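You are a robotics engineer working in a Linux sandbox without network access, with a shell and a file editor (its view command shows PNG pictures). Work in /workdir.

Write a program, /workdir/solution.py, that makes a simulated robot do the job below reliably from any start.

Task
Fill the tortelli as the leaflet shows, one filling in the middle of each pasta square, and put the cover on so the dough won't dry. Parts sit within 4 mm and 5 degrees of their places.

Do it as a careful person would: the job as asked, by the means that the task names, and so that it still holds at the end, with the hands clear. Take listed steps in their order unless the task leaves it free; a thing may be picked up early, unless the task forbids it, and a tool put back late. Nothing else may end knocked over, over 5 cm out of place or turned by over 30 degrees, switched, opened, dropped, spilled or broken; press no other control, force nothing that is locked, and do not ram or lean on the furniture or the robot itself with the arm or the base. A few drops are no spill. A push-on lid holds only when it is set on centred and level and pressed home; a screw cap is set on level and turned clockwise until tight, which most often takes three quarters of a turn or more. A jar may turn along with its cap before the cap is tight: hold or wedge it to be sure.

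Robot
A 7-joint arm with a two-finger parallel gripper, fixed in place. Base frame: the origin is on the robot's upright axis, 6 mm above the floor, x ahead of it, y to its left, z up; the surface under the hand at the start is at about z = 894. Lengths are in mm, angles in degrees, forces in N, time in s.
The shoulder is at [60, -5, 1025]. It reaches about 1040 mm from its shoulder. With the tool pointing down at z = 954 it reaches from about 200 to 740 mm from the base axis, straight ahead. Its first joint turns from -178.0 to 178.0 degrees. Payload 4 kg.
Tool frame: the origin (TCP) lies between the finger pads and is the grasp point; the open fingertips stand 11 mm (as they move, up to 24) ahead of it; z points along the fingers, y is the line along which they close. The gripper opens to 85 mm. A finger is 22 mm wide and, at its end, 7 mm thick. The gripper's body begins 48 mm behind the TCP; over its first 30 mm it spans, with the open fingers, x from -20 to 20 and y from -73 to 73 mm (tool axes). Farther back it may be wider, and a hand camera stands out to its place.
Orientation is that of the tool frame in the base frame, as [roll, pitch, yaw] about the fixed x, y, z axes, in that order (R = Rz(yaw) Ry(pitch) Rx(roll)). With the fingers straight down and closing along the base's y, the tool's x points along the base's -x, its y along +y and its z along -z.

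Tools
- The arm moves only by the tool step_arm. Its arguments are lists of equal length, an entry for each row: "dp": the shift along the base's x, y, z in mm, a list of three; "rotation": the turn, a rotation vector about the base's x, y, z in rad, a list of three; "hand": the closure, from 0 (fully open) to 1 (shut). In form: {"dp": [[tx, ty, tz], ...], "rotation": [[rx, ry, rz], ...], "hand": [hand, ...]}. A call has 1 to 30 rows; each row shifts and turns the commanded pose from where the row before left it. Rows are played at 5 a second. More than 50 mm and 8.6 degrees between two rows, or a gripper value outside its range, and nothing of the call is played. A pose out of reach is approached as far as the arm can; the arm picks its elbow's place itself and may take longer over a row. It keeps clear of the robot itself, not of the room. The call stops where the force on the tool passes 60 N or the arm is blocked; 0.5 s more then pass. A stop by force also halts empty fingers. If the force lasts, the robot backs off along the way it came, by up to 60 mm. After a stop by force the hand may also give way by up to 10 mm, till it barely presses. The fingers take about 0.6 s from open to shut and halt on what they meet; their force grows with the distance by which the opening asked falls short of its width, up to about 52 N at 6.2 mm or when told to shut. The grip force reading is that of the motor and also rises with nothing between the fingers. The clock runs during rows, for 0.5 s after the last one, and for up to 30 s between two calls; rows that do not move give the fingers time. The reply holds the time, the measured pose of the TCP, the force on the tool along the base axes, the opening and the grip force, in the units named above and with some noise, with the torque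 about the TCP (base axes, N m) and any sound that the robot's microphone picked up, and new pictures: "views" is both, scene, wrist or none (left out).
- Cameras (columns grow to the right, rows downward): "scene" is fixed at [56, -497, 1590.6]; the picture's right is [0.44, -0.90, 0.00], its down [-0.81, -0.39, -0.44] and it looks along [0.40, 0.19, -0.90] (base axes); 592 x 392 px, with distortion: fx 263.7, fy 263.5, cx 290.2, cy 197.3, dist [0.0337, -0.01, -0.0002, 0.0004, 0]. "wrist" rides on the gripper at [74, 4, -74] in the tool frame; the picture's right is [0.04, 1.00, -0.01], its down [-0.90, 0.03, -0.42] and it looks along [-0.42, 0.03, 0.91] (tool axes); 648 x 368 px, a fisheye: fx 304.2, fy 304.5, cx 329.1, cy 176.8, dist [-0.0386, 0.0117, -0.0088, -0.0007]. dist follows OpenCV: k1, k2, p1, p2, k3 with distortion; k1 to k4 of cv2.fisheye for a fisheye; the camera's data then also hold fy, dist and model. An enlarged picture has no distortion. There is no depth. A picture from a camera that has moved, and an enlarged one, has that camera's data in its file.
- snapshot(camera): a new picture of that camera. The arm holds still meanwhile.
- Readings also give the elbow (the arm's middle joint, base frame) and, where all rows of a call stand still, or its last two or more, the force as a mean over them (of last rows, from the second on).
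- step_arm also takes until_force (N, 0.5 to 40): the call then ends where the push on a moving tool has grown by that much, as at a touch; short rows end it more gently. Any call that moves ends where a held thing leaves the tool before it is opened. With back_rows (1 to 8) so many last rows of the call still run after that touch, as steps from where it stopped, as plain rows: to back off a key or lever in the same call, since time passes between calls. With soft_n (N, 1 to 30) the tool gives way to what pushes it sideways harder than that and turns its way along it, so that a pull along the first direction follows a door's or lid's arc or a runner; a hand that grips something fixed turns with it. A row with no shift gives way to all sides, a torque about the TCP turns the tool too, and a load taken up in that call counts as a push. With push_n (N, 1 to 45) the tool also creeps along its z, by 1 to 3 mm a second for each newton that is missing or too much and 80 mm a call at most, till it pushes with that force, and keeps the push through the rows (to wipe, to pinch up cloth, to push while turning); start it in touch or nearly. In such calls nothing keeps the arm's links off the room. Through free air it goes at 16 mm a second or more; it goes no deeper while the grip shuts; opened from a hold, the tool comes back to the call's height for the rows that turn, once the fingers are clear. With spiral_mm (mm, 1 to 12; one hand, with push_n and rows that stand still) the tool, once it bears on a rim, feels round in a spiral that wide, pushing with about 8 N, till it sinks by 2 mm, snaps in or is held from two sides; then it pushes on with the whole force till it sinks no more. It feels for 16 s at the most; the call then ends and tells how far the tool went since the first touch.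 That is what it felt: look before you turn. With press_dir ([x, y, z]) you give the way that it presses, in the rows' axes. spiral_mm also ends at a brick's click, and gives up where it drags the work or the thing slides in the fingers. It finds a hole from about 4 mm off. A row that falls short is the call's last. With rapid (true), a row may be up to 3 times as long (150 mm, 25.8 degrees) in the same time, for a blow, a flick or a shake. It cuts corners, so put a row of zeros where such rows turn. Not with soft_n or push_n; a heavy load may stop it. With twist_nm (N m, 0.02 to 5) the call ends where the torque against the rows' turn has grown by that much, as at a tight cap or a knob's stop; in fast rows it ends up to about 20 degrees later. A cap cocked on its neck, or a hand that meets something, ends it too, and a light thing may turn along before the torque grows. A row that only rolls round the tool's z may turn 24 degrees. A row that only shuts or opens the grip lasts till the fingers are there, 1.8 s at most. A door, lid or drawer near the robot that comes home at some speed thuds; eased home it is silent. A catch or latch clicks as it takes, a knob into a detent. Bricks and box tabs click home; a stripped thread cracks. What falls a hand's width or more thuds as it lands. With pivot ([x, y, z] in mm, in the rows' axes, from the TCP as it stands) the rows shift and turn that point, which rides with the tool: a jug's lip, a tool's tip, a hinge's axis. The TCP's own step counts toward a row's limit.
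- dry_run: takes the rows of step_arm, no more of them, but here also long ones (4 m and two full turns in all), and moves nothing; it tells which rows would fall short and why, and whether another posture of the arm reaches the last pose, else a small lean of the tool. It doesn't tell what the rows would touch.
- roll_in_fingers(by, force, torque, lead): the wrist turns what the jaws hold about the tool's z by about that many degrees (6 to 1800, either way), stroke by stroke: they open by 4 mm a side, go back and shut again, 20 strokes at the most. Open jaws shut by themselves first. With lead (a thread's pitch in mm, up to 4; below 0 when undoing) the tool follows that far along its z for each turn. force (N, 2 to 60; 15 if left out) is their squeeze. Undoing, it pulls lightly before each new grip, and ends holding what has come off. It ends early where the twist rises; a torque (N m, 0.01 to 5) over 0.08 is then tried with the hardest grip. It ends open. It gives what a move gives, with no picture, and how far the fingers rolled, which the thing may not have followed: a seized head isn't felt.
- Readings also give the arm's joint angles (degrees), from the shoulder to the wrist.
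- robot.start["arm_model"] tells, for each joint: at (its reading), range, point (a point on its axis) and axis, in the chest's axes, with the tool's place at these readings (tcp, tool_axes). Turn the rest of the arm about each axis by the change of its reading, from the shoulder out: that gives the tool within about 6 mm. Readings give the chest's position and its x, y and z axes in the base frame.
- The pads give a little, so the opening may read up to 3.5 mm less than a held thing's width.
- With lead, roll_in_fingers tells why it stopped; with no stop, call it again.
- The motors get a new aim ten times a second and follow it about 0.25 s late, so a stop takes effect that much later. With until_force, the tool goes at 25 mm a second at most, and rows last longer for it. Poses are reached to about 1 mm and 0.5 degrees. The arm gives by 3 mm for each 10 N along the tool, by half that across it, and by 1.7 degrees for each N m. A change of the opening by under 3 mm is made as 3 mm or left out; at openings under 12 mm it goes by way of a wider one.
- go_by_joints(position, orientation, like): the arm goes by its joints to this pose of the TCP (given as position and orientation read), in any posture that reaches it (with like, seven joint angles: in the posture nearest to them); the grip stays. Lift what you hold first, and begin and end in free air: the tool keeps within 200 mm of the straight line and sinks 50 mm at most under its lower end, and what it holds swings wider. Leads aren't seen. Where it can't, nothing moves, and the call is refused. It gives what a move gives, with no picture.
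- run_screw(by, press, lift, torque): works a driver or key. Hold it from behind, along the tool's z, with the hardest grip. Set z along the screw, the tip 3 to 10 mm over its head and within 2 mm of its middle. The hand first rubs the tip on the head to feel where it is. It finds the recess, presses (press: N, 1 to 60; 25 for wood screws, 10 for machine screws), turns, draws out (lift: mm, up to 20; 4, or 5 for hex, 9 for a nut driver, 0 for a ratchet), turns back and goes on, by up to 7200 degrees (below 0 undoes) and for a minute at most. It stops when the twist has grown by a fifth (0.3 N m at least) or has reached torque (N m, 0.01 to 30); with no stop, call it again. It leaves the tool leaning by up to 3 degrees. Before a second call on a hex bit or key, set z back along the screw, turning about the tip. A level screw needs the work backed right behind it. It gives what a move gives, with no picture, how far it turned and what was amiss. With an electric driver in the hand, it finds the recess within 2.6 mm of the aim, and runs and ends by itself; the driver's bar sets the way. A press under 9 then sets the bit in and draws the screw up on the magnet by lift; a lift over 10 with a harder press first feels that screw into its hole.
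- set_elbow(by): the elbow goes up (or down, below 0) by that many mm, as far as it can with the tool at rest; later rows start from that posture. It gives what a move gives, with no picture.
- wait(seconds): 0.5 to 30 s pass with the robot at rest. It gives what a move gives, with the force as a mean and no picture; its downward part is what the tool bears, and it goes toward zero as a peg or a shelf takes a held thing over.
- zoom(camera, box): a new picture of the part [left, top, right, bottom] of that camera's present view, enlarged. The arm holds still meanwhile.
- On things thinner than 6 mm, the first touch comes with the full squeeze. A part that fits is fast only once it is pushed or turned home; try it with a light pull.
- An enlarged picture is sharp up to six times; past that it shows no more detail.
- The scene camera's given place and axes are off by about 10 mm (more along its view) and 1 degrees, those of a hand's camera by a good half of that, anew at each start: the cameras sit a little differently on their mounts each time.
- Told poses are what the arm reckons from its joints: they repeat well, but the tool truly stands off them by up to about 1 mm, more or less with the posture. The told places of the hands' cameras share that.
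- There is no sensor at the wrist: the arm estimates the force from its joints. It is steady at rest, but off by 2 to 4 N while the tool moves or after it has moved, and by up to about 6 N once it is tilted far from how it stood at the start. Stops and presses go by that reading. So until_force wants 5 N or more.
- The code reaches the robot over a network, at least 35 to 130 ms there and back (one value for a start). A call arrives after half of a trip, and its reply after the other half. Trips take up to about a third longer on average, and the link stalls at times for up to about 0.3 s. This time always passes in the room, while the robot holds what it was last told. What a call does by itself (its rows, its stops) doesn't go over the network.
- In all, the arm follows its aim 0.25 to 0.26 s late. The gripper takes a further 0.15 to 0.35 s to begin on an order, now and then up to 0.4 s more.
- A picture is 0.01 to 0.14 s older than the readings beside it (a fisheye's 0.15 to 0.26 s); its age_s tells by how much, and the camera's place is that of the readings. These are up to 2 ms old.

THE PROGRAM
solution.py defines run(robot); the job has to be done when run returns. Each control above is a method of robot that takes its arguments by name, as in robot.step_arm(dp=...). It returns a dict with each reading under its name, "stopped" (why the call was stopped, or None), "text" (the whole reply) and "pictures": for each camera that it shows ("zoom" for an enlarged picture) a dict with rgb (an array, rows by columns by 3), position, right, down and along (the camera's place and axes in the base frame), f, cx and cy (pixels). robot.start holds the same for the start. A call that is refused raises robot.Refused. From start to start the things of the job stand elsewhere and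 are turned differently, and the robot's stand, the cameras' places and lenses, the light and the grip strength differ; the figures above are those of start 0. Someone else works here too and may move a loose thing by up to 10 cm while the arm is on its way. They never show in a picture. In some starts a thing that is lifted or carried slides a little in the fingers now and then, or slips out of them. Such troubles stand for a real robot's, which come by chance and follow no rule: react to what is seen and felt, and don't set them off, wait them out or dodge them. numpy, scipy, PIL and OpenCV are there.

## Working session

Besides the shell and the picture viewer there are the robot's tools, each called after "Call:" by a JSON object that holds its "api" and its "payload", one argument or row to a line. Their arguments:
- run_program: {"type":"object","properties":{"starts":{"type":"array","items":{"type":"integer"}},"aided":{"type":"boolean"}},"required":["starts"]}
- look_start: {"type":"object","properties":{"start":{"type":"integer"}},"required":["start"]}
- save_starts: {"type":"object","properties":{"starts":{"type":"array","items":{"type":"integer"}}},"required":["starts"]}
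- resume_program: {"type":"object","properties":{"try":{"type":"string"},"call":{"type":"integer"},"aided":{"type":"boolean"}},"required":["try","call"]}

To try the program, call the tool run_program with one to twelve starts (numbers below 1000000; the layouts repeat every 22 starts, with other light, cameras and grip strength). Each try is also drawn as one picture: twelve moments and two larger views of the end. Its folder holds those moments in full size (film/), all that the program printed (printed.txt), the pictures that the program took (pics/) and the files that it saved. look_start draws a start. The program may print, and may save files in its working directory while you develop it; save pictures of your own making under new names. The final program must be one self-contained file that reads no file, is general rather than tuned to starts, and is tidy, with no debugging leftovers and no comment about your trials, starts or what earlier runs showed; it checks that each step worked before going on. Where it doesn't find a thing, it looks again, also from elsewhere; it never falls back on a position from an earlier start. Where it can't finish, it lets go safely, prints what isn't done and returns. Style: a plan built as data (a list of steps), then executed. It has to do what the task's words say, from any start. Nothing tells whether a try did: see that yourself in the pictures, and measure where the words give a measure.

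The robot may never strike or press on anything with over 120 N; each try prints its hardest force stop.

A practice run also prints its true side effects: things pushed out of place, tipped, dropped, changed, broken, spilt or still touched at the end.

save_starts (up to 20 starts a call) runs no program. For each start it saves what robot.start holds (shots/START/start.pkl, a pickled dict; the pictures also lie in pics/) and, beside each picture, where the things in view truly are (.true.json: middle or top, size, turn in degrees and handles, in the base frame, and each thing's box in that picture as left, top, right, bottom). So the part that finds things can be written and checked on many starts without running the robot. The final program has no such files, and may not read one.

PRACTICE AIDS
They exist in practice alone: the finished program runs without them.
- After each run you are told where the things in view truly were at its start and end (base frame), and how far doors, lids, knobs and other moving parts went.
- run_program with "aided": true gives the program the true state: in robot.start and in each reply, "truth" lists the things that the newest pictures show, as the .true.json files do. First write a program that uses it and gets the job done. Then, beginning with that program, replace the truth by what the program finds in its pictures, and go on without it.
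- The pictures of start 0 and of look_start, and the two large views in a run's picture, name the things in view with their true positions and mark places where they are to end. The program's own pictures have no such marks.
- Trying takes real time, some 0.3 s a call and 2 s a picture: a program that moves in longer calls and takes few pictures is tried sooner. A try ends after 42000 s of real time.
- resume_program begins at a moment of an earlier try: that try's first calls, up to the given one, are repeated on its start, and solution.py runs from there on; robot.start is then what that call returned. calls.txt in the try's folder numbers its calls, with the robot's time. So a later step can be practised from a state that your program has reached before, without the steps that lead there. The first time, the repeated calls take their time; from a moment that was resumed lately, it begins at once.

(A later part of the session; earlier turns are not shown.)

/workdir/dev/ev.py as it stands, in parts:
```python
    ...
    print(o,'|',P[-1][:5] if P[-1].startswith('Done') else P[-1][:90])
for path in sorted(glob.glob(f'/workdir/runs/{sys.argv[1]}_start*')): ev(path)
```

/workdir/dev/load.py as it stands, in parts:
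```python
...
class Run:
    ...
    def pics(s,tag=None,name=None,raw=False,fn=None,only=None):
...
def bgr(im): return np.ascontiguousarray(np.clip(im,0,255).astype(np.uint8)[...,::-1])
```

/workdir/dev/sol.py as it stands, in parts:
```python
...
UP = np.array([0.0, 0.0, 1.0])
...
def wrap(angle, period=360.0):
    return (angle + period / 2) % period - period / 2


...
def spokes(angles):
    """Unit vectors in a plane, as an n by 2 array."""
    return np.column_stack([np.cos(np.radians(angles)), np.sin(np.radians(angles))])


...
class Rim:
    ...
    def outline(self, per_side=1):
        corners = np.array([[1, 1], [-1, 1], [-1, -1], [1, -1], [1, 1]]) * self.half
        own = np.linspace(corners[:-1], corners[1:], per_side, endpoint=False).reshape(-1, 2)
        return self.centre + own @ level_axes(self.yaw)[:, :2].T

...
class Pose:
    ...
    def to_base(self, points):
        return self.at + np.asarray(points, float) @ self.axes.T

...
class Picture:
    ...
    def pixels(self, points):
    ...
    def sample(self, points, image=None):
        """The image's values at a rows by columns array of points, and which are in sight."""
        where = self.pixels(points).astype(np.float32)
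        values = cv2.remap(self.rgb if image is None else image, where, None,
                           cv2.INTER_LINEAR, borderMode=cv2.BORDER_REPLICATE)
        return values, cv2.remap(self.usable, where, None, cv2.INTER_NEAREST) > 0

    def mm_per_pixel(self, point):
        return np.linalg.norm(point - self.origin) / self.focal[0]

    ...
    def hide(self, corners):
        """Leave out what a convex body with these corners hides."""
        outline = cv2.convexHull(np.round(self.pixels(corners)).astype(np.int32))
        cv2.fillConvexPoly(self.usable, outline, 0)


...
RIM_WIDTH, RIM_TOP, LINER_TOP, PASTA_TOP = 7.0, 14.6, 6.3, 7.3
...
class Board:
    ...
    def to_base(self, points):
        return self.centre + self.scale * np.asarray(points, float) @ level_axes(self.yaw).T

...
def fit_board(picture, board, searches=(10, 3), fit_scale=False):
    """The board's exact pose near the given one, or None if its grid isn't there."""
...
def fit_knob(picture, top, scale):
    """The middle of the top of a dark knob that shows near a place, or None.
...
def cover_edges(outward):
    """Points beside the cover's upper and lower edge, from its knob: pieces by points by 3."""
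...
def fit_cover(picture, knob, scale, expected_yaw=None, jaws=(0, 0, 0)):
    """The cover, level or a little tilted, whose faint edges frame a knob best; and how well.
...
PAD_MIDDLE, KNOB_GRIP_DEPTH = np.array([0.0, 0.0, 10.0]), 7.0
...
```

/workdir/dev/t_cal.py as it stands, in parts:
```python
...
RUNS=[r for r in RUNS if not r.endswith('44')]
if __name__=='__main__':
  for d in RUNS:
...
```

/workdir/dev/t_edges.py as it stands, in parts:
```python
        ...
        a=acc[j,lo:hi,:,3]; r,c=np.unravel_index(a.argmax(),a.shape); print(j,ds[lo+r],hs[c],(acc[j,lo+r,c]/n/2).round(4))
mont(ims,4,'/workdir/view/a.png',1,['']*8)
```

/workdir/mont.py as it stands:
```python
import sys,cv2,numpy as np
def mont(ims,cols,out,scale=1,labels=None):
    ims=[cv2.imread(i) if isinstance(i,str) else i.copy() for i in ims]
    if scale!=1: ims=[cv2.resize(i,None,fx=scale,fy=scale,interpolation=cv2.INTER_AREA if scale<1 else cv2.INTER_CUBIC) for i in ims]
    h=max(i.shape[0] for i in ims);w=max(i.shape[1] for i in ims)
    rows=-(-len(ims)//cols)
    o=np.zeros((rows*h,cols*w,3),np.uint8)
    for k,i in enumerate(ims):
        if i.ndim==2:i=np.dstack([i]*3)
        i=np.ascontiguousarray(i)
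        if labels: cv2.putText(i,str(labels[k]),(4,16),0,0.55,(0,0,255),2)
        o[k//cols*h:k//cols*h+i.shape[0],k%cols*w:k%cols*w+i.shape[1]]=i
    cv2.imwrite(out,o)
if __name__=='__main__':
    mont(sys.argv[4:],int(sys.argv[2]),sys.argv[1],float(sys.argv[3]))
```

```bash
cd /workdir/dev && cat > held.py <<'EOF'
from load import *
def held(d,ns=None):
    R=Run('/workdir/runs/'+d.replace('_','_start'))
    for p in R.pics(fn='line_up',only=ns):
        t=[x for x in (p.truth or []) if 'cover' in x['name']][0]
        b=R.board
        knob0=p.pose.to_base(PAD_MIDDLE)+KNOB_GRIP_DEPTH*UP
        knob=fit_knob(p,knob0,b.scale)
        if knob is None: knob=knob0
        p.hide(knob + 18 * spokes(np.arange(0, 360, 45)) @ np.eye(2, 3))
        b=fit_board(p,b) or b
        p.raw=p.usable.copy()
        rim=b.rim; outline = replace(rim, half=rim.half + 1).outline(8)
        p.hide(np.vstack([outline, outline - RIM_TOP * UP])); p.hide(R.leaflet.sheet)
        yield p,knob,b,t
def framing(picture,knob,scale,angles,width):
    values = picture.tints * np.float32([1, 5, 3])
    blurred = cv2.GaussianBlur(values, (0, 0), 0.5 * width / picture.mm_per_pixel(knob))
    turns = Rotation.from_euler("xyz", angles, degrees=True).inv().as_matrix()
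    sides = scale * np.array([cover_edges(width), cover_edges(-width)])
    both, seen = picture.sample(knob + sides.reshape(-1, 3) @ turns, blurred)
    shape = (len(angles), *sides.shape[:3], -1)
    steps = np.diff(both.reshape(shape), axis=1)[:, 0] * seen.reshape(shape).all(1)
    contrast = np.linalg.norm(np.clip(steps, -0.15, 0.15).mean(2), axis=2)
    return np.tanh((contrast / 0.16) ** 2).sum(1)
def draw(p,knob,scale,angs):
    im=bgr(255*(p.rgb/255)**0.7)
    for a,col in zip(angs,[(0,0,255),(0,255,0),(255,0,0)]):
        pts=knob+scale*cover_edges(0).reshape(-1,3)@Rotation.from_euler('xyz',a,degrees=True).inv().as_matrix()
        for u in p.pixels(pts):
            if np.abs(u).max()<2000: cv2.circle(im,tuple(np.round(u).astype(int).tolist()),1,col,-1)
    return im
if __name__=='__main__':
    ims=[];L=[]
    for d,ns in (('026_135',[256,258]),('023_104',[347,353]),('026_127',[295,297])):
        for p,knob,b,t in held(d,ns):
            y0=b.yaw+wrap(t['yaw']-b.yaw,180); o=[];best=[]
            for y in y0+np.arange(-3,3.1,0.5):
                A=np.array([(a,c,y) for a in np.arange(-5,5.1,.4) for c in np.arange(-5,5.1,.3)])
                s=framing(p,knob,b.scale,A,2.0); o.append('%.1f(%.0f,%.1f)'%(s.max(),*A[s.argmax()][:2])); best.append((s.max(),A[s.argmax()]))
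            print(d,p.n,'true',t['yaw'],t['tilt'],'board %.1f'%b.yaw,' '.join(o))
            if d=='026_135':
                c,_=fit_cover(p,knob,b.scale,b.yaw,p.tool[:,1]); ims.append(draw(p,knob,b.scale,[[*c.tilt,c.yaw],max(best,key=lambda x:x[0])[1]])); L.append(str(p.n))
    mont(ims,2,'/workdir/view/a.png',1.0,L)
EOF
python held.py
```

```text
026_135 256 true -73.0 3 board -69.5 9.7(5,-0.2) 10.3(5,-0.5) 11.1(4,-0.5) 12.0(3,-1.1) 12.6(3,-1.4) 13.0(2,-1.1) 12.9(2,-1.1) 12.5(2,-1.7) 11.7(1,-1.4) 11.9(1,-1.7) 10.8(0,-1.7) 9.9(0,-1.7) 9.1(0,-1.7)
026_135 258 true -71.0 3 board -69.5 10.2(5,-0.5) 10.7(4,-0.8) 11.5(4,-0.8) 12.2(3,-0.8) 12.9(3,-1.1) 13.0(2,-1.1) 13.8(1,-1.1) 13.8(1,-1.4) 13.7(1,-1.4) 12.6(1,-1.7) 11.7(1,-1.4) 10.4(1,-1.7) 9.6(1,-3.8)
023_104 347 true 101.0 1 board -79.5 10.1(0,-5.0) 11.6(0,-5.0) 13.9(0,-4.7) 14.1(0,-3.2) 14.4(0,-1.7) 13.3(0,-0.2) 12.4(0,1.6) 12.3(0,3.4) 11.7(0,4.9) 10.2(1,4.9) 9.1(-0,4.9) 8.5(-2,4.9) 7.7(-2,4.9)
023_104 353 true 101.0 1 board -79.5 8.3(-0,-5.0) 11.1(1,-5.0) 13.7(1,-5.0) 13.8(1,-3.5) 13.3(1,-2.0) 13.5(1,-0.5) 12.5(1,1.0) 12.2(1,2.5) 11.6(1,4.3) 10.8(1,4.9) 9.9(0,4.6) 9.0(-0,4.9) 8.1(-1,4.9)
026_127 295 true 55.0 3 board -124.4 9.0(1,-5.0) 9.7(0,-5.0) 10.2(0,-3.8) 10.5(0,-3.2) 11.3(1,-0.8) 11.1(-1,-3.5) 11.7(2,-0.5) 11.6(3,-0.5) 11.9(-1,1.9) 11.7(-1,3.4) 11.6(-1,4.6) 11.0(2,4.9) 10.8(1,4.6)
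026_127 297 true 54.0 3 board -124.4 7.7(0,-4.7) 8.3(1,-4.1) 9.2(2,-4.1) 9.3(1,-2.9) 9.7(2,-2.3) 10.3(2,-1.1) 10.0(1,-1.1) 10.0(1,-2.9) 9.6(1,-2.9) 9.7(1,-0.5) 10.2(1,1.3) 10.2(1,2.5) 9.8(1,4.9)
```

View /workdir/view/a.png

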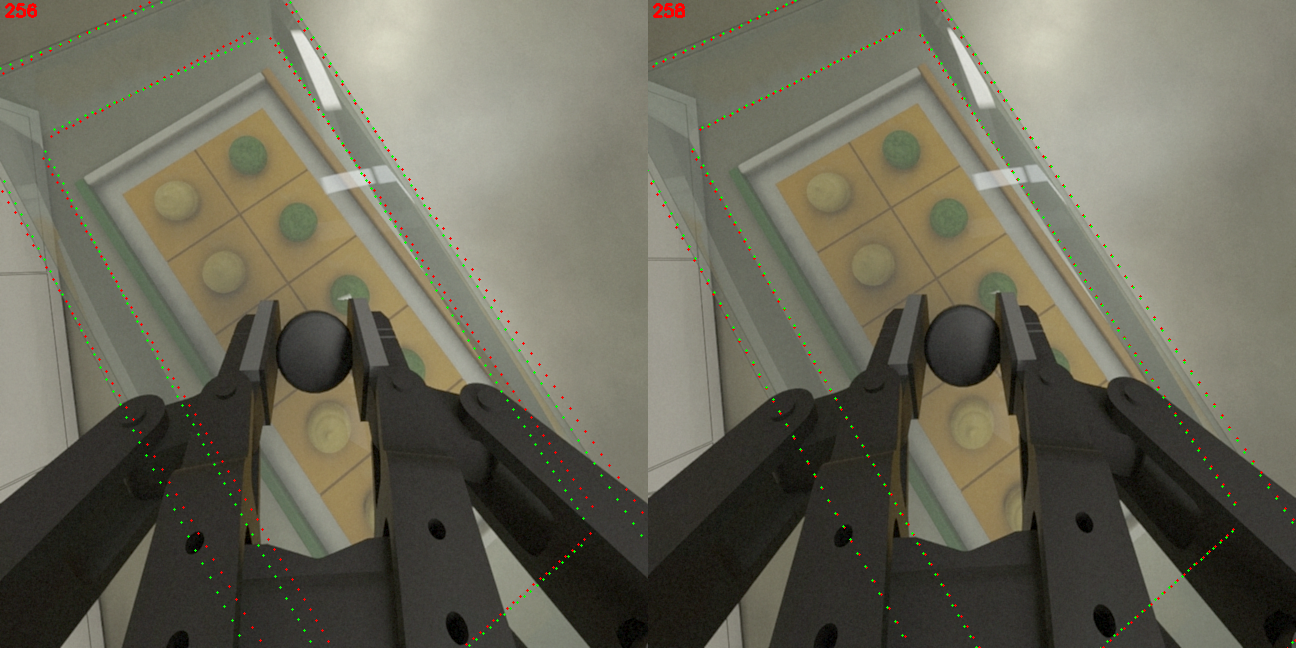

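```bash
cd /workdir && ls && wc -l src/*.py && cat src/g_arm.py src/h_bench.py
```

```text
build.sh
dev
mont.py
pics
runs
shots
solution.py
src
start0
tab.py
view
  152 src/a_geometry.py
  115 src/b_camera.py
  198 src/c_board.py
  111 src/d_leaflet.py
  140 src/e_fillings.py
  140 src/f_cover.py
  202 src/g_arm.py
  235 src/h_bench.py
  313 src/i_filler.py
  309 src/j_coverer.py
   81 src/k_plan.py
 1996 total
# ------------------------------------------------------------------- the arm

# Balls that enclose the hand, its camera and the wrist: centre (tool frame) and radius.
HAND_BALLS = np.array([[0, 25, -5, 32], [0, -25, -5, 32], [0, 42, -60, 36], [0, -42, -60, 36],
                       [84, 0, -86, 42], [0, 0, -110, 55], [0, 0, -180, 80], [0, 0, -300, 65]],
                      float)
IDLE_GRIP_FORCE = 0.4


class Arm:
    """Moves the hand and knows which poses it can take."""

    def __init__(self, robot):
        self.robot = robot
        self.opening, self.gripped_at = FULL_GAP, None
        self.note(robot.start)
        model = robot.start["arm_model"]
        shoulder, elbow, wrist = np.array(model["point"], float)[[1, 3, 5]]
        self.shoulder = np.array(robot.start["chest position"]) + at_height(
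            model["point"][0], shoulder[2])
        self.upper = np.linalg.norm(elbow - shoulder)
        self.fore = np.linalg.norm(wrist - elbow)
        self.hand = np.linalg.norm(model["tcp"] - wrist)

    def note(self, reply):
        self.axes = Rotation.from_euler("xyz", reply["orientation"], degrees=True).as_matrix()
        self.pose = Pose(np.array(reply["position"], float), bearing(self.axes[:, 1]) + 90,
                         np.degrees(np.arctan2(self.axes[2, 0], -self.axes[2, 2])))
        self.joints = np.array(reply["joint angles"], float)
        self.gap, self.grip_force = reply["finger_gap"], reply["grip_force"]

    def azimuth(self, point):
        return bearing(point - self.shoulder)

    def posture(self, pose):
        """The joint angles that reach a pose with the elbow up, or None."""
        axes = pose.axes
        wrist = pose.at - self.hand * axes[:, 2] - self.shoulder
        span, radius = np.linalg.norm(wrist), np.hypot(wrist[0], wrist[1])
        if not 290 < span < self.upper + self.fore - 8 or radius < 170:
            return None

        def corner(a, b, opposite):
            return np.arccos((a * a + b * b - opposite * opposite) / (2 * a * b))

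        tilt = np.arctan2(radius, wrist[2]) - corner(self.upper, span, self.fore)
        fold = np.pi - corner(self.upper, self.fore, span)
        forearm = level_axes(bearing(wrist)) @ Rotation.from_euler("y", tilt + fold).as_matrix()
        hand = forearm.T @ axes * [-1, -1, 1]
        twist, roll = np.arctan2(hand[1, 2], hand[0, 2]), np.arctan2(hand[2, 1], -hand[2, 0])
        bend = np.arccos(np.clip(hand[2, 2], -1, 1))
        return np.array([bearing(wrist), *np.degrees([tilt, 0, fold, -twist, bend, -roll])])

    def between(self, start, end, share):
        """A pose on the straight way from start to end; the camera never swings inward."""
        inner, outer = self.azimuth(start.at), self.azimuth(end.at)
        wound = self.joints[6] if start is self.pose else 0.0
        off_radial = wound + wrap(start.heading - inner - wound)
        turn = wrap(end.heading - outer) - off_radial + wrap(outer - inner)
        return Pose(start.at + share * (end.at - start.at), start.heading + share * turn,
                    start.lean + share * (end.lean - start.lean))

    def rows(self, poses):
        """The shift and the turn from each pose to the next, beginning where the hand is."""
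        places = np.array([self.pose.at] + [pose.at for pose in poses])
        turns = Rotation.from_matrix(np.array([self.axes] + [pose.axes for pose in poses]))
        return np.hstack([np.diff(places, axis=0), (turns[1:] * turns[:-1].inv()).as_rotvec()])

    def order(self, rows):
        closure = float(np.clip(1 - self.opening / FULL_GAP, 0, 1))
        return dict(dp=rows[:, :3].tolist(), rotation=rows[:, 3:].tolist(),
                    hand=[closure] * len(rows))

    def play(self, poses, **options):
        """Go through poses, one a row. False if the arm was stopped on the way."""
        rows = self.rows(poses)
        lengths = np.linalg.norm(rows.reshape(-1, 2, 3), axis=2) / [48.0, np.radians(8.2)]
        parts = lengths.max(1).astype(int) + 1
        rows = np.repeat(rows / parts[:, None], parts, axis=0)
        for first in range(0, len(rows), 30):
            reply = self.robot.step_arm(**self.order(rows[first:first + 30]), **options)
            self.note(reply)
            if reply["stopped"]:
                return False
        return True

    def move(self, goal, speed=200.0):
        """Ease to a pose in a straight line and come to rest. True if it was reached."""
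        start, end = self.pose, self.between(self.pose, goal, 1)
        turn = np.hypot(end.heading - start.heading, end.lean - start.lean)
        count = int(5 * max(np.linalg.norm(end.at - start.at), 5 * turn) / speed) + 2
        paces = np.array([0.5] + [1.0] * (count - 2) + [0.5])
        poses = [self.between(start, goal, share) for share in np.cumsum(paces) / paces.sum()]
        return self.play(poses + [goal]) and self.is_at(goal)

    def is_at(self, goal):
        return (np.linalg.norm(self.pose.at - goal.at) < 5
                and np.abs(self.axes - goal.axes).max() < 0.05)

    def feel(self, goal, speed=10.0, force=5.0):
        """Creep to a pose. True if the hand touched something before it got there."""
        start = self.pose
        count = int(5 * np.linalg.norm(goal.at - start.at) / speed) + 1
        poses = [self.between(start, goal, n / count) for n in range(1, count + 1)]
        return not self.play(poses, until_force=force)

    def set_opening(self, opening):
        self.opening = opening
        self.note(self.robot.step_arm(**self.order(np.zeros((1, 6)))))
        self.gripped_at = opening if self.holds() else None

    def rise(self, by):
        return self.move(self.pose.shifted(by * UP), 150)

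    def holds(self):
        return self.grip_force > IDLE_GRIP_FORCE and self.gap > 12

    def rest(self):
        self.note(self.robot.wait(seconds=0.5))

    def tool_at(self, joints):
        """The place and axes of the tool at these joint angles."""
        model = self.robot.start["arm_model"]
        place, axes = np.array(model["tcp"]), Rotation.from_matrix(np.transpose(model["tool_axes"]))
        chain = zip(model["point"], model["axis"], joints - np.array(model["at"]))
        for point, axis, change in reversed(list(chain)):
            turn = Rotation.from_rotvec(change * np.array(axis), degrees=True)
            place, axes = point + turn.apply(place - point), turn * axes
        return place + self.robot.start["chest position"], axes

    def turn_joints(self, joints, halvings=2):
        """Go through free air to these joint angles, by halves if the whole way is refused."""
        place, axes = self.tool_at(joints)
        try:
            self.note(self.robot.go_by_joints(
                position=place.tolist(), like=joints.tolist(),
                orientation=axes.as_euler("xyz", degrees=True).tolist()))
            return True
        except self.robot.Refused:
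            middle = (self.joints + joints) / 2
            stays_high = self.tool_at(middle)[0][2] > min(place[2], self.pose.at[2]) - 50
            return (halvings > 0 and stays_high and self.turn_joints(middle, halvings - 1)
                    and self.turn_joints(joints, halvings - 1))

    def swing(self, goal):
        """Go through free air to about this pose, and arrive with the elbow up."""
        return self.turn_joints(self.posture(goal)) or self.move(goal)

    def raise_elbow(self):
        """Bring the elbow back up if it has drifted to one side."""
        if abs(self.joints[2]) > 30 and self.joints[1] > 20:
            try:
                self.note(self.robot.set_elbow(by=100))
            except self.robot.Refused:
                pass


class Eye:
    """The hand's camera, with the correction of its mount once that is known."""

    def __init__(self, robot, arm):
        self.robot, self.arm = robot, arm
        self.shift, self.turn = np.zeros(3), np.eye(3)
        self.mount = Picture(robot.start["pictures"]["wrist"])
        self.mount.origin = (self.mount.origin - arm.pose.at) @ arm.axes
        self.mount.axes = arm.axes.T @ self.mount.axes

    def develop(self, data):
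        """Correct a picture's camera and blank out the fingers."""
        picture = Picture(data)
        picture.origin = picture.origin + picture.axes @ self.shift
        picture.axes = picture.axes @ self.turn
        inner, tip = self.arm.gap / 2, fingertip_reach(self.arm.gap)
        pad = [(12.5, inner - 1, tip + 1.5), (12.5, inner + 10, tip + 1.5),
               (12.5, inner - 1, tip - 40), (12.5, inner + 20, tip - 40)]
        links = [(20, inner - 4, tip - 37), (20, inner + 32, tip - 37), (20, 0, -50), (38, 0, -75),
                 (20, 78, -75)]
        for part, side in itertools.product((pad, links), (1, -1)):
            corners = np.vstack([np.multiply(part, [face, side, 1]) for face in (1, -1)])
            picture.hide(self.arm.pose.at + corners @ self.arm.axes.T)
        return picture

    def look(self):
        return self.develop(self.robot.snapshot(camera="wrist")["pictures"]["wrist"])

    def zoom(self, target, size):
        """An enlarged picture, size wide, around target; it comes out square for any box."""
        mount, target = self.mount, (target - self.arm.pose.at) @ self.arm.axes
        ends = mount.pixels(target + np.outer([-size / 2, size / 2], mount.axes[:, 0]))
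        widest = mount.middle[0] + 0.8 * mount.focal[0] * np.array([-1, 1])
        left, right = np.clip(ends[:, 0], widest[0] + [0, 40], widest[1] - [40, 0])
        row = np.clip(ends[:, 1].mean(), 12, len(mount.usable) - 12)
        box = [int(value) for value in (left, row - 12, right, row + 12)]
        return self.develop(self.robot.zoom(camera="wrist", box=box)["pictures"]["zoom"])

    def aimed(self, target, distance, heading, lean, above_axis):
        """The pose that shows target from this distance, above the picture's middle."""
        angle = np.radians(above_axis)
        sight = self.mount.axes @ [0, -np.sin(angle), np.cos(angle)]
        return Pose.putting(self.mount.origin + distance * sight, target, heading, lean)


# ------------------------------------------------ finding the way on the bench

ROUGH_TABLE = 894.0

# Where the board is seen from to calibrate: distance, heading off the radial, lean.
CALIBRATION_VIEWS = [(320, 0, 25), (300, 0, 50), (230, 75, 25), (170, 0, 15), (230, -75, 25),
                     (230, 0, 0)]


class Bench:
    """What is known of the bench, and the moves and looks that keep it up to date."""

    def __init__(self, robot):
        self.robot = robot
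        self.arm = Arm(robot)
        self.eye = Eye(robot, self.arm)
        self.board = self.leaflet = self.tray = None
        self.fillings = []

    @property
    def table(self):
        return self.board.table if self.board else ROUGH_TABLE

    @property
    def rims(self):
        return [self.board.rim, self.tray] if self.tray else [self.board.rim]

    def room_around(self, pose):
        """The least distance from the hand to the leaflet and the wall."""
        if self.leaflet is None:
            return np.inf
        centres = pose.to_base(HAND_BALLS[:, :3])
        nearest = np.minimum(self.leaflet.distance(centres), self.leaflet.wall_distance(centres))
        return float((nearest - HAND_BALLS[:, 3]).min())

    def allows(self, pose, margin=15.0):
        joints = self.arm.posture(pose)
        return joints is not None and joints[5] < 110 and self.room_around(pose) > margin

    def is_easy(self, pose, margin=15.0):
        """Allowed, and well away from the postures in which the arm's joints whirl."""
        if not self.allows(pose, margin):
            return False
        joints = self.arm.posture(pose)
        return joints[1] > 4 and joints[5] > 14 and abs(joints[4]) < 50 and abs(joints[6]) < 125

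    def travel(self, goal, speed=200.0):
        """Move to a pose, bending the way towards the robot where the leaflet is in it."""
        self.arm.raise_elbow()
        arm, start = self.arm, self.arm.pose
        margin = min(20, self.room_around(start) - 2, self.room_around(goal) - 2)

        def is_free(route):
            return all(self.allows(arm.between(a, b, share), margin)
                       for a, b in zip([start] + route, route)
                       for share in np.linspace(0.1, 0.95, 10))

        middle = arm.between(start, goal, 0.5)
        inward = -unit(arm.azimuth(middle.at))
        routes = [[goal]] + [[middle.shifted(inward * by), goal] for by in (50, 100, 160, -50)]
        routes += [[start.shifted(inward * by), goal.shifted(inward * by), goal]
                   for by in (80, 160)]
        route = next(filter(is_free, routes), None)
        return route is not None and all(arm.move(pose, speed) for pose in route)

    def view(self, target, distance, off_radial=0, lean=25):
        """Bring the camera to the easy viewpoint that is nearest to the one asked."""
        def cost(choice):
            turn, other_lean, above_axis, farther = choice
            return (0.6 * abs(turn) + abs(other_lean - lean) + 0.7 * abs(above_axis - 8)
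                    + 0.5 * farther)

        choices = itertools.product(range(-60, 61, 10), range(0, 76, 5), (0, 8, 16), (0, 50, 100))
        heading, failures = self.arm.azimuth(target) + off_radial, 0
        for turn, other_lean, above_axis, farther in sorted(choices, key=cost):
            pose = self.eye.aimed(target, distance + farther, heading + turn, other_lean,
                                  above_axis)
            if pose.at[2] > max(target[2] + 45, self.table + 75) and self.is_easy(pose, 30):
                if self.travel(pose):
                    return
                failures += 1
                if failures == 4:
                    break
        raise GiveUp("there is no viewpoint that the arm can reach")

    def overlook(self, azimuth, lean=55):
        """Hold the camera high, where it sees much of the bench. True if it got there."""
        wrist = self.arm.shoulder + 345 * unit(azimuth) + 430 * UP
        arrived = self.arm.swing(Pose.putting([0, 0, -self.arm.hand], wrist, azimuth, lean))
        self.arm.rest()
        return arrived

    def back_off(self):
        """Draw the hand up and back, and give the arm its usual posture again."""
        pose = self.arm.pose
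        lacking = self.table + 190 - pose.at[2]
        if lacking > 0:
            self.arm.move(pose.shifted(lacking * (UP - at_height(pose.axes[:, 2], 0))))
        self.overlook(self.arm.azimuth(pose.at), 35)

    def let_go(self):
        """Set down whatever is held, and take the open hand away."""
        arm = self.arm
        if arm.opening == arm.gripped_at:
            arm.feel(replace(arm.pose, at=at_height(arm.pose.at, self.table + 20)), 20, 6)
            arm.set_opening(arm.gap + 10)
            arm.rise(50)
            self.note_fillings(self.eye.look())
        arm.opening = FULL_GAP
        self.back_off()

    def overviews(self, azimuths, lean):
        """Pictures from high up, in one direction after another."""
        return (self.eye.look() for azimuth in azimuths if self.overlook(azimuth, lean))

    def scene(self):
        return Picture(self.robot.snapshot(camera="scene")["pictures"]["scene"])

    def spot_board(self):
        """Get the board's rough place from the fixed camera, or else by looking around."""
        z = self.table + PASTA_TOP
        for picture in itertools.chain([self.scene()], self.overviews((0, -40, 40, -80, 80), 25)):
            board = spot_board(picture, z)
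            if board:
                return board
        raise GiveUp("the board is nowhere to be seen")

    def leaflet_sightings(self):
        """Look for the leaflet from one place after another, pausing wherever it shows."""
        ahead = self.arm.azimuth(self.board.centre)
        for lean in (55, 68):
            for picture in self.overviews(ahead + np.array([0, 20, -20, 45, -45]), lean):
                leaflet = find_leaflet(picture, self.table)
                if leaflet:
                    self.leaflet = leaflet
                    yield leaflet

    def locate_leaflet(self):
        next(self.leaflet_sightings(), None)

    def read_leaflet(self):
        for leaflet in self.leaflet_sightings():
            middle = leaflet.to_base([0, 0.5])
            self.overlook(self.arm.azimuth(middle))
            picture = self.eye.zoom(middle, 1.25 * leaflet.width)
            steps = read_leaflet(picture, find_leaflet(picture, self.table) or leaflet)
            if steps:
                return steps
        raise GiveUp("the leaflet can't be read")

    def calibrate(self):
        """Measure the board, the bench's height and the camera's mount together."""
        for _ in range(3):
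            sightings, board = [], self.board
            for distance, off_radial, lean in CALIBRATION_VIEWS:
                self.view(board.centre, distance, off_radial, lean)
                picture = self.eye.look()
                seen = (sightings and fit_board(picture, board, (22, 8, 3), fit_scale=True)
                        or find_board(picture, board.centre[2]))
                if not seen:
                    continue
                if not sightings:
                    board = seen
                sightings.append((picture, *trace_grid(picture, seen, 4)[:2]))
                if len(sightings) > 1:
                    shift, turn, board, scatter = calibrate(sightings, board)
            if len(sightings) >= 5 and scatter < 0.3:
                self.eye.shift, self.eye.turn = shift, turn
                self.board = board
                print('CAL', shift.round(1), Rotation.from_matrix(turn).as_rotvec(degrees=True).round(2), board, scatter, [len(s[1]) for s in sightings])  # DEBUG
                return
            self.board = self.spot_board()
        raise GiveUp("the board can't be measured")

    def past_leaflet(self, picture):
        picture.hide(self.leaflet.sheet)
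        return picture

    def floor_at(self, point):
        if self.board.rim.beyond(point) < 0:
            return self.board.centre[2]
        if self.tray and self.tray.beyond(point) < 0:
            return self.table + TRAY_FLOOR
        return self.table

    def sweep(self, lean):
        """Pictures of the whole bench from high up, beginning where the hand is."""
        ahead, here = self.arm.azimuth(self.board.centre), self.arm.azimuth(self.arm.pose.at)
        azimuths = sorted(ahead + np.arange(-75, 76, 25),
                          key=lambda azimuth: abs(azimuth - ahead) + abs(azimuth - here) / 10)
        return map(self.past_leaflet,
                   self.overviews([azimuth for azimuth in azimuths if abs(azimuth) < 100], lean))

    def track_board(self, picture):
        """Update the board from a picture. False if it isn't about where it was."""
        board = fit_board(picture, self.board)
        self.board = board or self.board
        return board is not None or board_is_there(picture, self.board)

    def relocate_board(self):
        self.view(self.board.centre, 330)
        for picture in itertools.chain([self.eye.zoom(self.board.centre, 620)], self.sweep(25)):
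            board = (fit_board(picture, self.board)
                     or find_board(picture, self.board.centre[2], self.board.scale))
            if board:
                self.board = board
                return self.note_fillings(picture)
        raise GiveUp("the board is nowhere to be seen")

    def note_fillings(self, picture, likely=()):
        """Update the list of fillings from a picture, and return those that it shows."""
        found = find_fillings(picture, self.board.scale, self.floor_at,
                              [*likely, *(filling.foot for filling in self.fillings)])

        def is_outdated(foot):
            ring = foot + 25 * spokes(np.arange(0, 360, 30)) @ np.eye(2, 3)
            steep = flat_distance(foot, picture.origin) < 0.7 * (picture.origin[2] - foot[2])
            return (steep and picture.sample(ring[None])[1].all()
                    or any(flat_distance(foot, other.foot) < 22 for other in found))

        self.fillings = found + [old for old in self.fillings if not is_outdated(old.foot)]
        return found

    def survey(self, place, distance=300):
        """Look down on a place and note the board, the tray and the fillings there."""
        self.view(place, distance)
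        picture = self.past_leaflet(self.eye.zoom(place, 1.6 * distance))
        if self.board.rim.beyond(place) < 0:
            if not self.track_board(picture):
                return self.relocate_board()
        else:
            self.tray = find_tray(picture, place, self.table) or self.tray
        return self.note_fillings(picture)
```

```bash
cd /workdir && cat src/i_filler.py
```

```text
# ------------------------------------------------------- filling the squares

FILLING_WIDTH = 31.1
FILLING_HOVER, TIP_CLEARANCE, FINGER_ROOM = 45.0, 2.5, 1.5
# Jaws that are asked for a millimetre less than a filling's width may crush it.
CLOSING_STEP, FELT_FORCE = 0.2, 0.75
PLACED_WITHIN, STILL_WITHIN = 2.3, 3.0


@dataclass
class Grasp:
    """How to take a filling; slide is the way it has to be drawn off a rim first."""
    filling: Filling
    heading: float
    lean: float
    slide: float
    cost: float


class Filler:
    """Brings fillings to the middles of the pasta squares."""

    def __init__(self, bench):
        self.bench, self.arm, self.eye = bench, bench.arm, bench.eye
        self.width = FILLING_WIDTH * bench.board.scale
        self.wide = self.width + 6.5
        self.failed = []

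    def grasp_pose(self, foot, heading, lean):
        """The pose in which the pads' lowest corners reach down beside a filling."""
        behind = np.interp(lean, (5, 15, 30, 45), (11, 6.5, 3.5, 0.5))
        corner = foot + TIP_CLEARANCE * UP - behind * unit(heading)
        return Pose.putting([-FINGER_HALF_WIDTH, 0, fingertip_reach(self.width)], corner,
                            heading, lean)

    def strain(self, pose):
        """How awkward it is to come down to a pose; infinite if that can't be done."""
        poses = pose, pose.shifted(FILLING_HOVER * UP)
        leeway = 4 * unit(self.arm.azimuth(pose.at)) + 2 * UP
        if not all(self.bench.allows(pose.shifted(leeway)) for pose in poses):
            return np.inf
        return (0.1 * abs(wrap(pose.heading - self.arm.azimuth(pose.at)))
                + 15 * sum(not self.bench.is_easy(pose) for pose in poses))

    def easiest_heading(self, foot, lean):
        """The strain and the heading with which a filling is best set down at foot."""
        return min((self.strain(self.grasp_pose(foot, heading, lean)), heading)
                   for heading in self.arm.azimuth(foot) + np.arange(-90, 91, 10))

    def finger_room(self, pose, others):
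        """The least distance from the closing fingers to the rims and to other fillings."""
        across = np.linspace(self.width / 2, self.wide / 2 + 7.5, 5)
        points = pose.to_base(list(itertools.product(
            np.linspace(-1, 1, 7) * FINGER_HALF_WIDTH, [*across, *-across],
            fingertip_reach(self.wide) - np.array([0, 8]))))
        room = [np.hypot(*(points - foot)[:, :2].T) - self.width / 2
                + 0.6 * np.maximum(points[:, 2] - foot[2] - 11, 0) for foot in others]
        room += [np.maximum(rim.distance(points), points[:, 2] - rim.centre[2])
                 for rim in self.bench.rims]
        return float(np.min(room))

    def over_rim(self, foot):
        """The place above a foot at which a grasp stays clear of the nearest rim's top."""
        rim = min(self.bench.rims, key=lambda rim: rim.distance(foot))
        return at_height(foot, rim.centre[2] + 2.0 - TIP_CLEARANCE)

    def best_grasp(self, filling, lean_costs):
        """The roomiest and easiest way to take a filling, or None if it is out of reach."""
        foot, tray = filling.foot, self.bench.tray
        others = [other.foot for other in self.bench.fillings
                  if other is not filling and flat_distance(other.foot, foot) < 80]
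        failed = [grasp for grasp in self.failed if flat_distance(grasp.filling.foot, foot) < 4]

        def room_after(slide, heading, lean):
            end = foot + slide * unit(heading + 90)
            room = self.finger_room(self.grasp_pose(end, heading, lean), others)
            if slide:
                above = self.grasp_pose(self.over_rim(foot) + 2 * UP, heading, lean)
                room = min(room, self.finger_room(above, others),
                           *(flat_distance(end, other) - self.width for other in others),
                           *(rim.distance(end) - self.width / 2 + 3 for rim in self.bench.rims))
            return room

        options = []
        for heading, lean in itertools.product(self.arm.azimuth(foot) + np.arange(-95, 96, 5),
                                               lean_costs):
            pose = self.grasp_pose(foot, heading, lean)
            overhang = max(0, tray.beyond(pose.to_base(self.eye.mount.origin))) if tray else 0
            repeats = sum(abs(wrap(grasp.heading - heading, 180)) < 20 for grasp in failed)
            cost = self.strain(pose) + lean_costs[lean] + 0.08 * overhang + 30 * repeats
            options += [Grasp(filling, heading, lean, slide, cost + 45 * bool(slide) + abs(slide))
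                        for slide in (0, 10, -10, 16, -16)]
        best = None
        for grasp in sorted(options, key=lambda grasp: grasp.cost):
            if grasp.cost >= (best.cost if best else np.inf):
                break
            room = room_after(grasp.slide, grasp.heading, grasp.lean)
            grasp.cost += 7 * max(0, 3.5 - room) + 40 * max(0, FINGER_ROOM - room)
            if best is None or grasp.cost < best.cost:
                best = grasp
        return best

    def nearest(self, fillings, place, within):
        near = [filling for filling in fillings if flat_distance(filling.foot, place) < within]
        return min(near, key=lambda filling: flat_distance(filling.foot, place), default=None)

    def candidates(self, kind, edge, number):
        """The known fillings that may go to a square; those astray on the board come first."""
        bench = self.bench
        free = [filling for filling in bench.fillings if filling.kind == kind]
        placed = {n: self.nearest(free, bench.board.square(edge, n), 25) for n in range(1, 6)}
        if placed[number]:
            return [placed[number]]
        free = [filling for filling in free if filling not in placed.values()]
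        in_the_way = self.nearest(free, bench.board.square(edge, number), 48)
        groups = [[filling for filling in free if rim.beyond(filling.foot) < 0]
                  for rim in bench.rims]
        return [in_the_way] if in_the_way else next(filter(None, groups), free)

    def search(self, *square):
        """Look over the bench until a filling for a square shows, then take a closer look."""
        bench = self.bench
        for picture in itertools.chain(bench.sweep(25), bench.sweep(42), bench.sweep(10)):
            found = bench.note_fillings(picture)
            wanted = self.candidates(*square)
            if wanted:
                group = [filling.foot for filling in {*found, *wanted}
                         if flat_distance(filling.foot, wanted[0].foot) < 300
                         and (bench.board.rim.beyond(filling.foot) > 0 or filling is wanted[0])]
                bench.survey((np.min(group, 0) + np.max(group, 0)) / 2)
                if self.candidates(*square):
                    return
        raise GiveUp("no filling of that kind is to be seen")

    def choose(self, kind, edge, number):
        """The grasp of the filling that is best taken next; far ones go first."""
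        if not self.candidates(kind, edge, number):
            self.search(kind, edge, number)
        target = self.bench.board.square(edge, number)
        lean_costs = {lean: self.easiest_heading(target, lean)[0] + 0.4 * lean
                      for lean in range(0, 51, 5)}
        grasps = [self.best_grasp(filling, lean_costs)
                  for filling in self.candidates(kind, edge, number)]
        if not any(grasps):
            raise GiveUp("the filling or its square is out of reach")
        return min(filter(None, grasps), key=lambda grasp: grasp.cost
                   - 0.1 * flat_distance(grasp.filling.foot, self.arm.shoulder))

    def look_at(self, kind, place, within):
        """The filling that a new picture shows near a place, or None."""
        picture = self.eye.look()
        if self.bench.board.rim.beyond(place) < 0 and not self.bench.track_board(picture):
            return None
        found = self.bench.note_fillings(picture, [place])
        return self.nearest([filling for filling in found if filling.kind == kind], place, within)

    def look_around(self, place):
        tray = self.bench.tray
        self.bench.survey(tray.centre if tray and tray.beyond(place) < 0 else place)

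    def approach(self, grasp):
        """Hover over a filling and measure it anew. False if it is no longer there."""
        kind, foot = grasp.filling.kind, grasp.filling.foot
        self.arm.opening = self.wide
        hover = self.grasp_pose(foot + FILLING_HOVER * UP, grasp.heading, grasp.lean)
        if not self.bench.travel(hover):
            self.failed.append(grasp)
            self.bench.fillings.remove(grasp.filling)
            self.bench.back_off()
            return False
        grasp.filling = self.look_at(kind, foot, 4.5)
        if grasp.filling is None:
            self.look_around(foot)
        return grasp.filling is not None

    def straddle(self, pose):
        """Lower the open fingers round a filling. False if they land on something."""
        self.arm.move(pose.shifted(18 * UP), 120)
        self.arm.feel(pose, 25, 7)
        return self.arm.pose.at[2] - pose.at[2] < 3.5

    def draw_off_rim(self, grasp):
        """Nudge a filling, by its top, to where the fingers fit beside it."""
        foot, way = grasp.filling.foot, np.sign(grasp.slide) * unit(grasp.heading + 90)
        if self.straddle(self.grasp_pose(self.over_rim(foot), grasp.heading, grasp.lean)):
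            self.arm.set_opening(self.width)
            self.arm.feel(self.arm.pose.shifted((abs(grasp.slide) + 2) * way), 20, 6)
            self.arm.set_opening(self.wide)
        self.failed.append(grasp)
        self.arm.rise(FILLING_HOVER)
        self.look_around(foot)

    def grip(self):
        """Close the jaws a little farther each time until they feel a thing of the right width."""
        arm, opening = self.arm, self.width - 0.7
        while opening > self.width - 4.5:
            arm.set_opening(opening)
            print('GRIP', round(self.width - arm.opening, 1), round(arm.gap - arm.opening, 1), arm.grip_force)  # DEBUG
            if arm.grip_force > FELT_FORCE:
                return arm.gap < self.width + 1
            opening -= CLOSING_STEP / 2 if arm.holds() else CLOSING_STEP
            arm.set_opening(self.width + 4)
        return False

    def pick(self, grasp):
        """Grip and lift a filling. Returns where its foot is in the tool frame, or None."""
        foot = grasp.filling.foot
        if self.straddle(self.grasp_pose(foot, grasp.heading, grasp.lean)) and self.grip():
            in_hand = self.arm.pose.to_tool(foot) * [1, 0, 1]
            self.bench.fillings.remove(grasp.filling)
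            self.arm.rise(FILLING_HOVER)
            return in_hand
        print('NO GRIP')  # DEBUG
        self.failed.append(grasp)
        self.arm.set_opening(self.wide)
        self.arm.rise(FILLING_HOVER)
        self.look_around(foot)
        return None

    def still_holds(self, kind, in_hand):
        """So light a grip may cease to be felt; then the camera tells."""
        foot = self.arm.pose.to_base(in_hand)
        return self.arm.holds() or kind_shown(self.eye.look(), foot) == kind

    def sees_free_square(self, in_hand, square):
        """Does a look past the held filling show the board in its place and the square empty?"""
        picture, pose = self.eye.look(), self.arm.pose
        body = list(itertools.product((-16, 16), (-16, 16), (0, 12)))
        picture.hide(pose.to_base(in_hand) + body @ level_axes(pose.heading).T)
        return self.bench.track_board(picture) and not kind_shown(picture, square)

    def carry(self, in_hand, kind, edge, number):
        """Bring the held filling over a square. Returns the pose that sets it down, or None."""
        bench, origin, looked_again = self.bench, self.arm.pose, False
        for _ in range(4):
            square = bench.board.square(edge, number)
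            if looked_again and self.nearest(bench.fillings, square, self.width):
                break
            heading = self.easiest_heading(square, origin.lean)[1]
            arrived = self.still_holds(kind, in_hand) and bench.travel(
                Pose.putting(in_hand, square + FILLING_HOVER * UP, heading, origin.lean))
            if not self.still_holds(kind, in_hand):
                return None
            if not arrived:
                continue
            if self.sees_free_square(in_hand, square) or looked_again:
                return Pose.putting(in_hand, bench.board.square(edge, number), heading, origin.lean)
            print('LOOKAGAIN')  # DEBUG
            bench.relocate_board()
            looked_again = True
        bench.travel(origin)
        raise GiveUp("the square is taken or out of reach")

    def set_down(self, pose):
        """Lower the held filling onto the pasta, without pressing it in, and let go."""
        self.arm.move(pose.shifted(9 * UP), 120)
        self.arm.feel(pose, 12, 6)
        self.arm.set_opening(self.wide)
        self.arm.rise(pose.at[2] + FILLING_HOVER - self.arm.pose.at[2])

    def is_centred(self, filling, edge, number):
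        return bool(filling) and flat_distance(
            filling.foot, self.bench.board.square(edge, number)) < PLACED_WITHIN

    def fill(self, kind, edge, number):
        """One go at a square. True if its filling is then seen in its middle."""
        grasp = self.choose(kind, edge, number)
        print('GRASP', kind, edge, number, grasp.filling.foot.round(1), round(grasp.heading - self.arm.azimuth(grasp.filling.foot)), grasp.lean, grasp.slide, round(grasp.cost))  # DEBUG
        if not self.approach(grasp):
            return False
        if self.is_centred(grasp.filling, edge, number):
            return True
        if grasp.slide:
            self.draw_off_rim(grasp)
            return False
        in_hand = self.pick(grasp)
        if in_hand is None:
            return False
        pose = self.carry(in_hand, kind, edge, number)
        if pose is None:
            print('LOST', self.arm.grip_force)  # DEBUG
            self.failed.append(grasp)
            self.arm.opening = self.wide
            self.bench.survey(at_height(self.arm.pose.at, self.bench.table))
            return False
        self.set_down(pose)
        filling = self.look_at(kind, self.bench.board.square(edge, number), 30)
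        print('PLACED', filling and (filling.foot - self.bench.board.square(edge, number)).round(1))  # DEBUG
        if filling is None:
            self.bench.survey(self.bench.board.centre)
        return self.is_centred(filling, edge, number)

    def misfilled(self, squares):
        """Look over the board, half by half. Returns the squares that aren't as they should be."""
        bench = self.bench
        self.arm.opening = FULL_GAP
        for end in (-1, 1):
            found = bench.survey(bench.board.to_base([end * SQUARE, 0, 0]), 250)
            squares = [(kind, edge, number) for kind, edge, number in squares
                       if (number - 3) * end < 0 or not self.nearest(
                           [filling for filling in found if filling.kind == kind],
                           bench.board.square(edge, number), STILL_WITHIN)]
        print('MISFILLED', squares)  # DEBUG
        return squares

    def lost_under_cover(self, squares):
        """Look through the cover. True if one of the squares has lost its filling meanwhile."""
        board = self.bench.board
        self.bench.view(board.centre, 340)
        picture = self.eye.zoom(board.centre, 520)
        return any(shows_pasta(picture, board.square(edge, number)) for _, edge, number in squares)
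```

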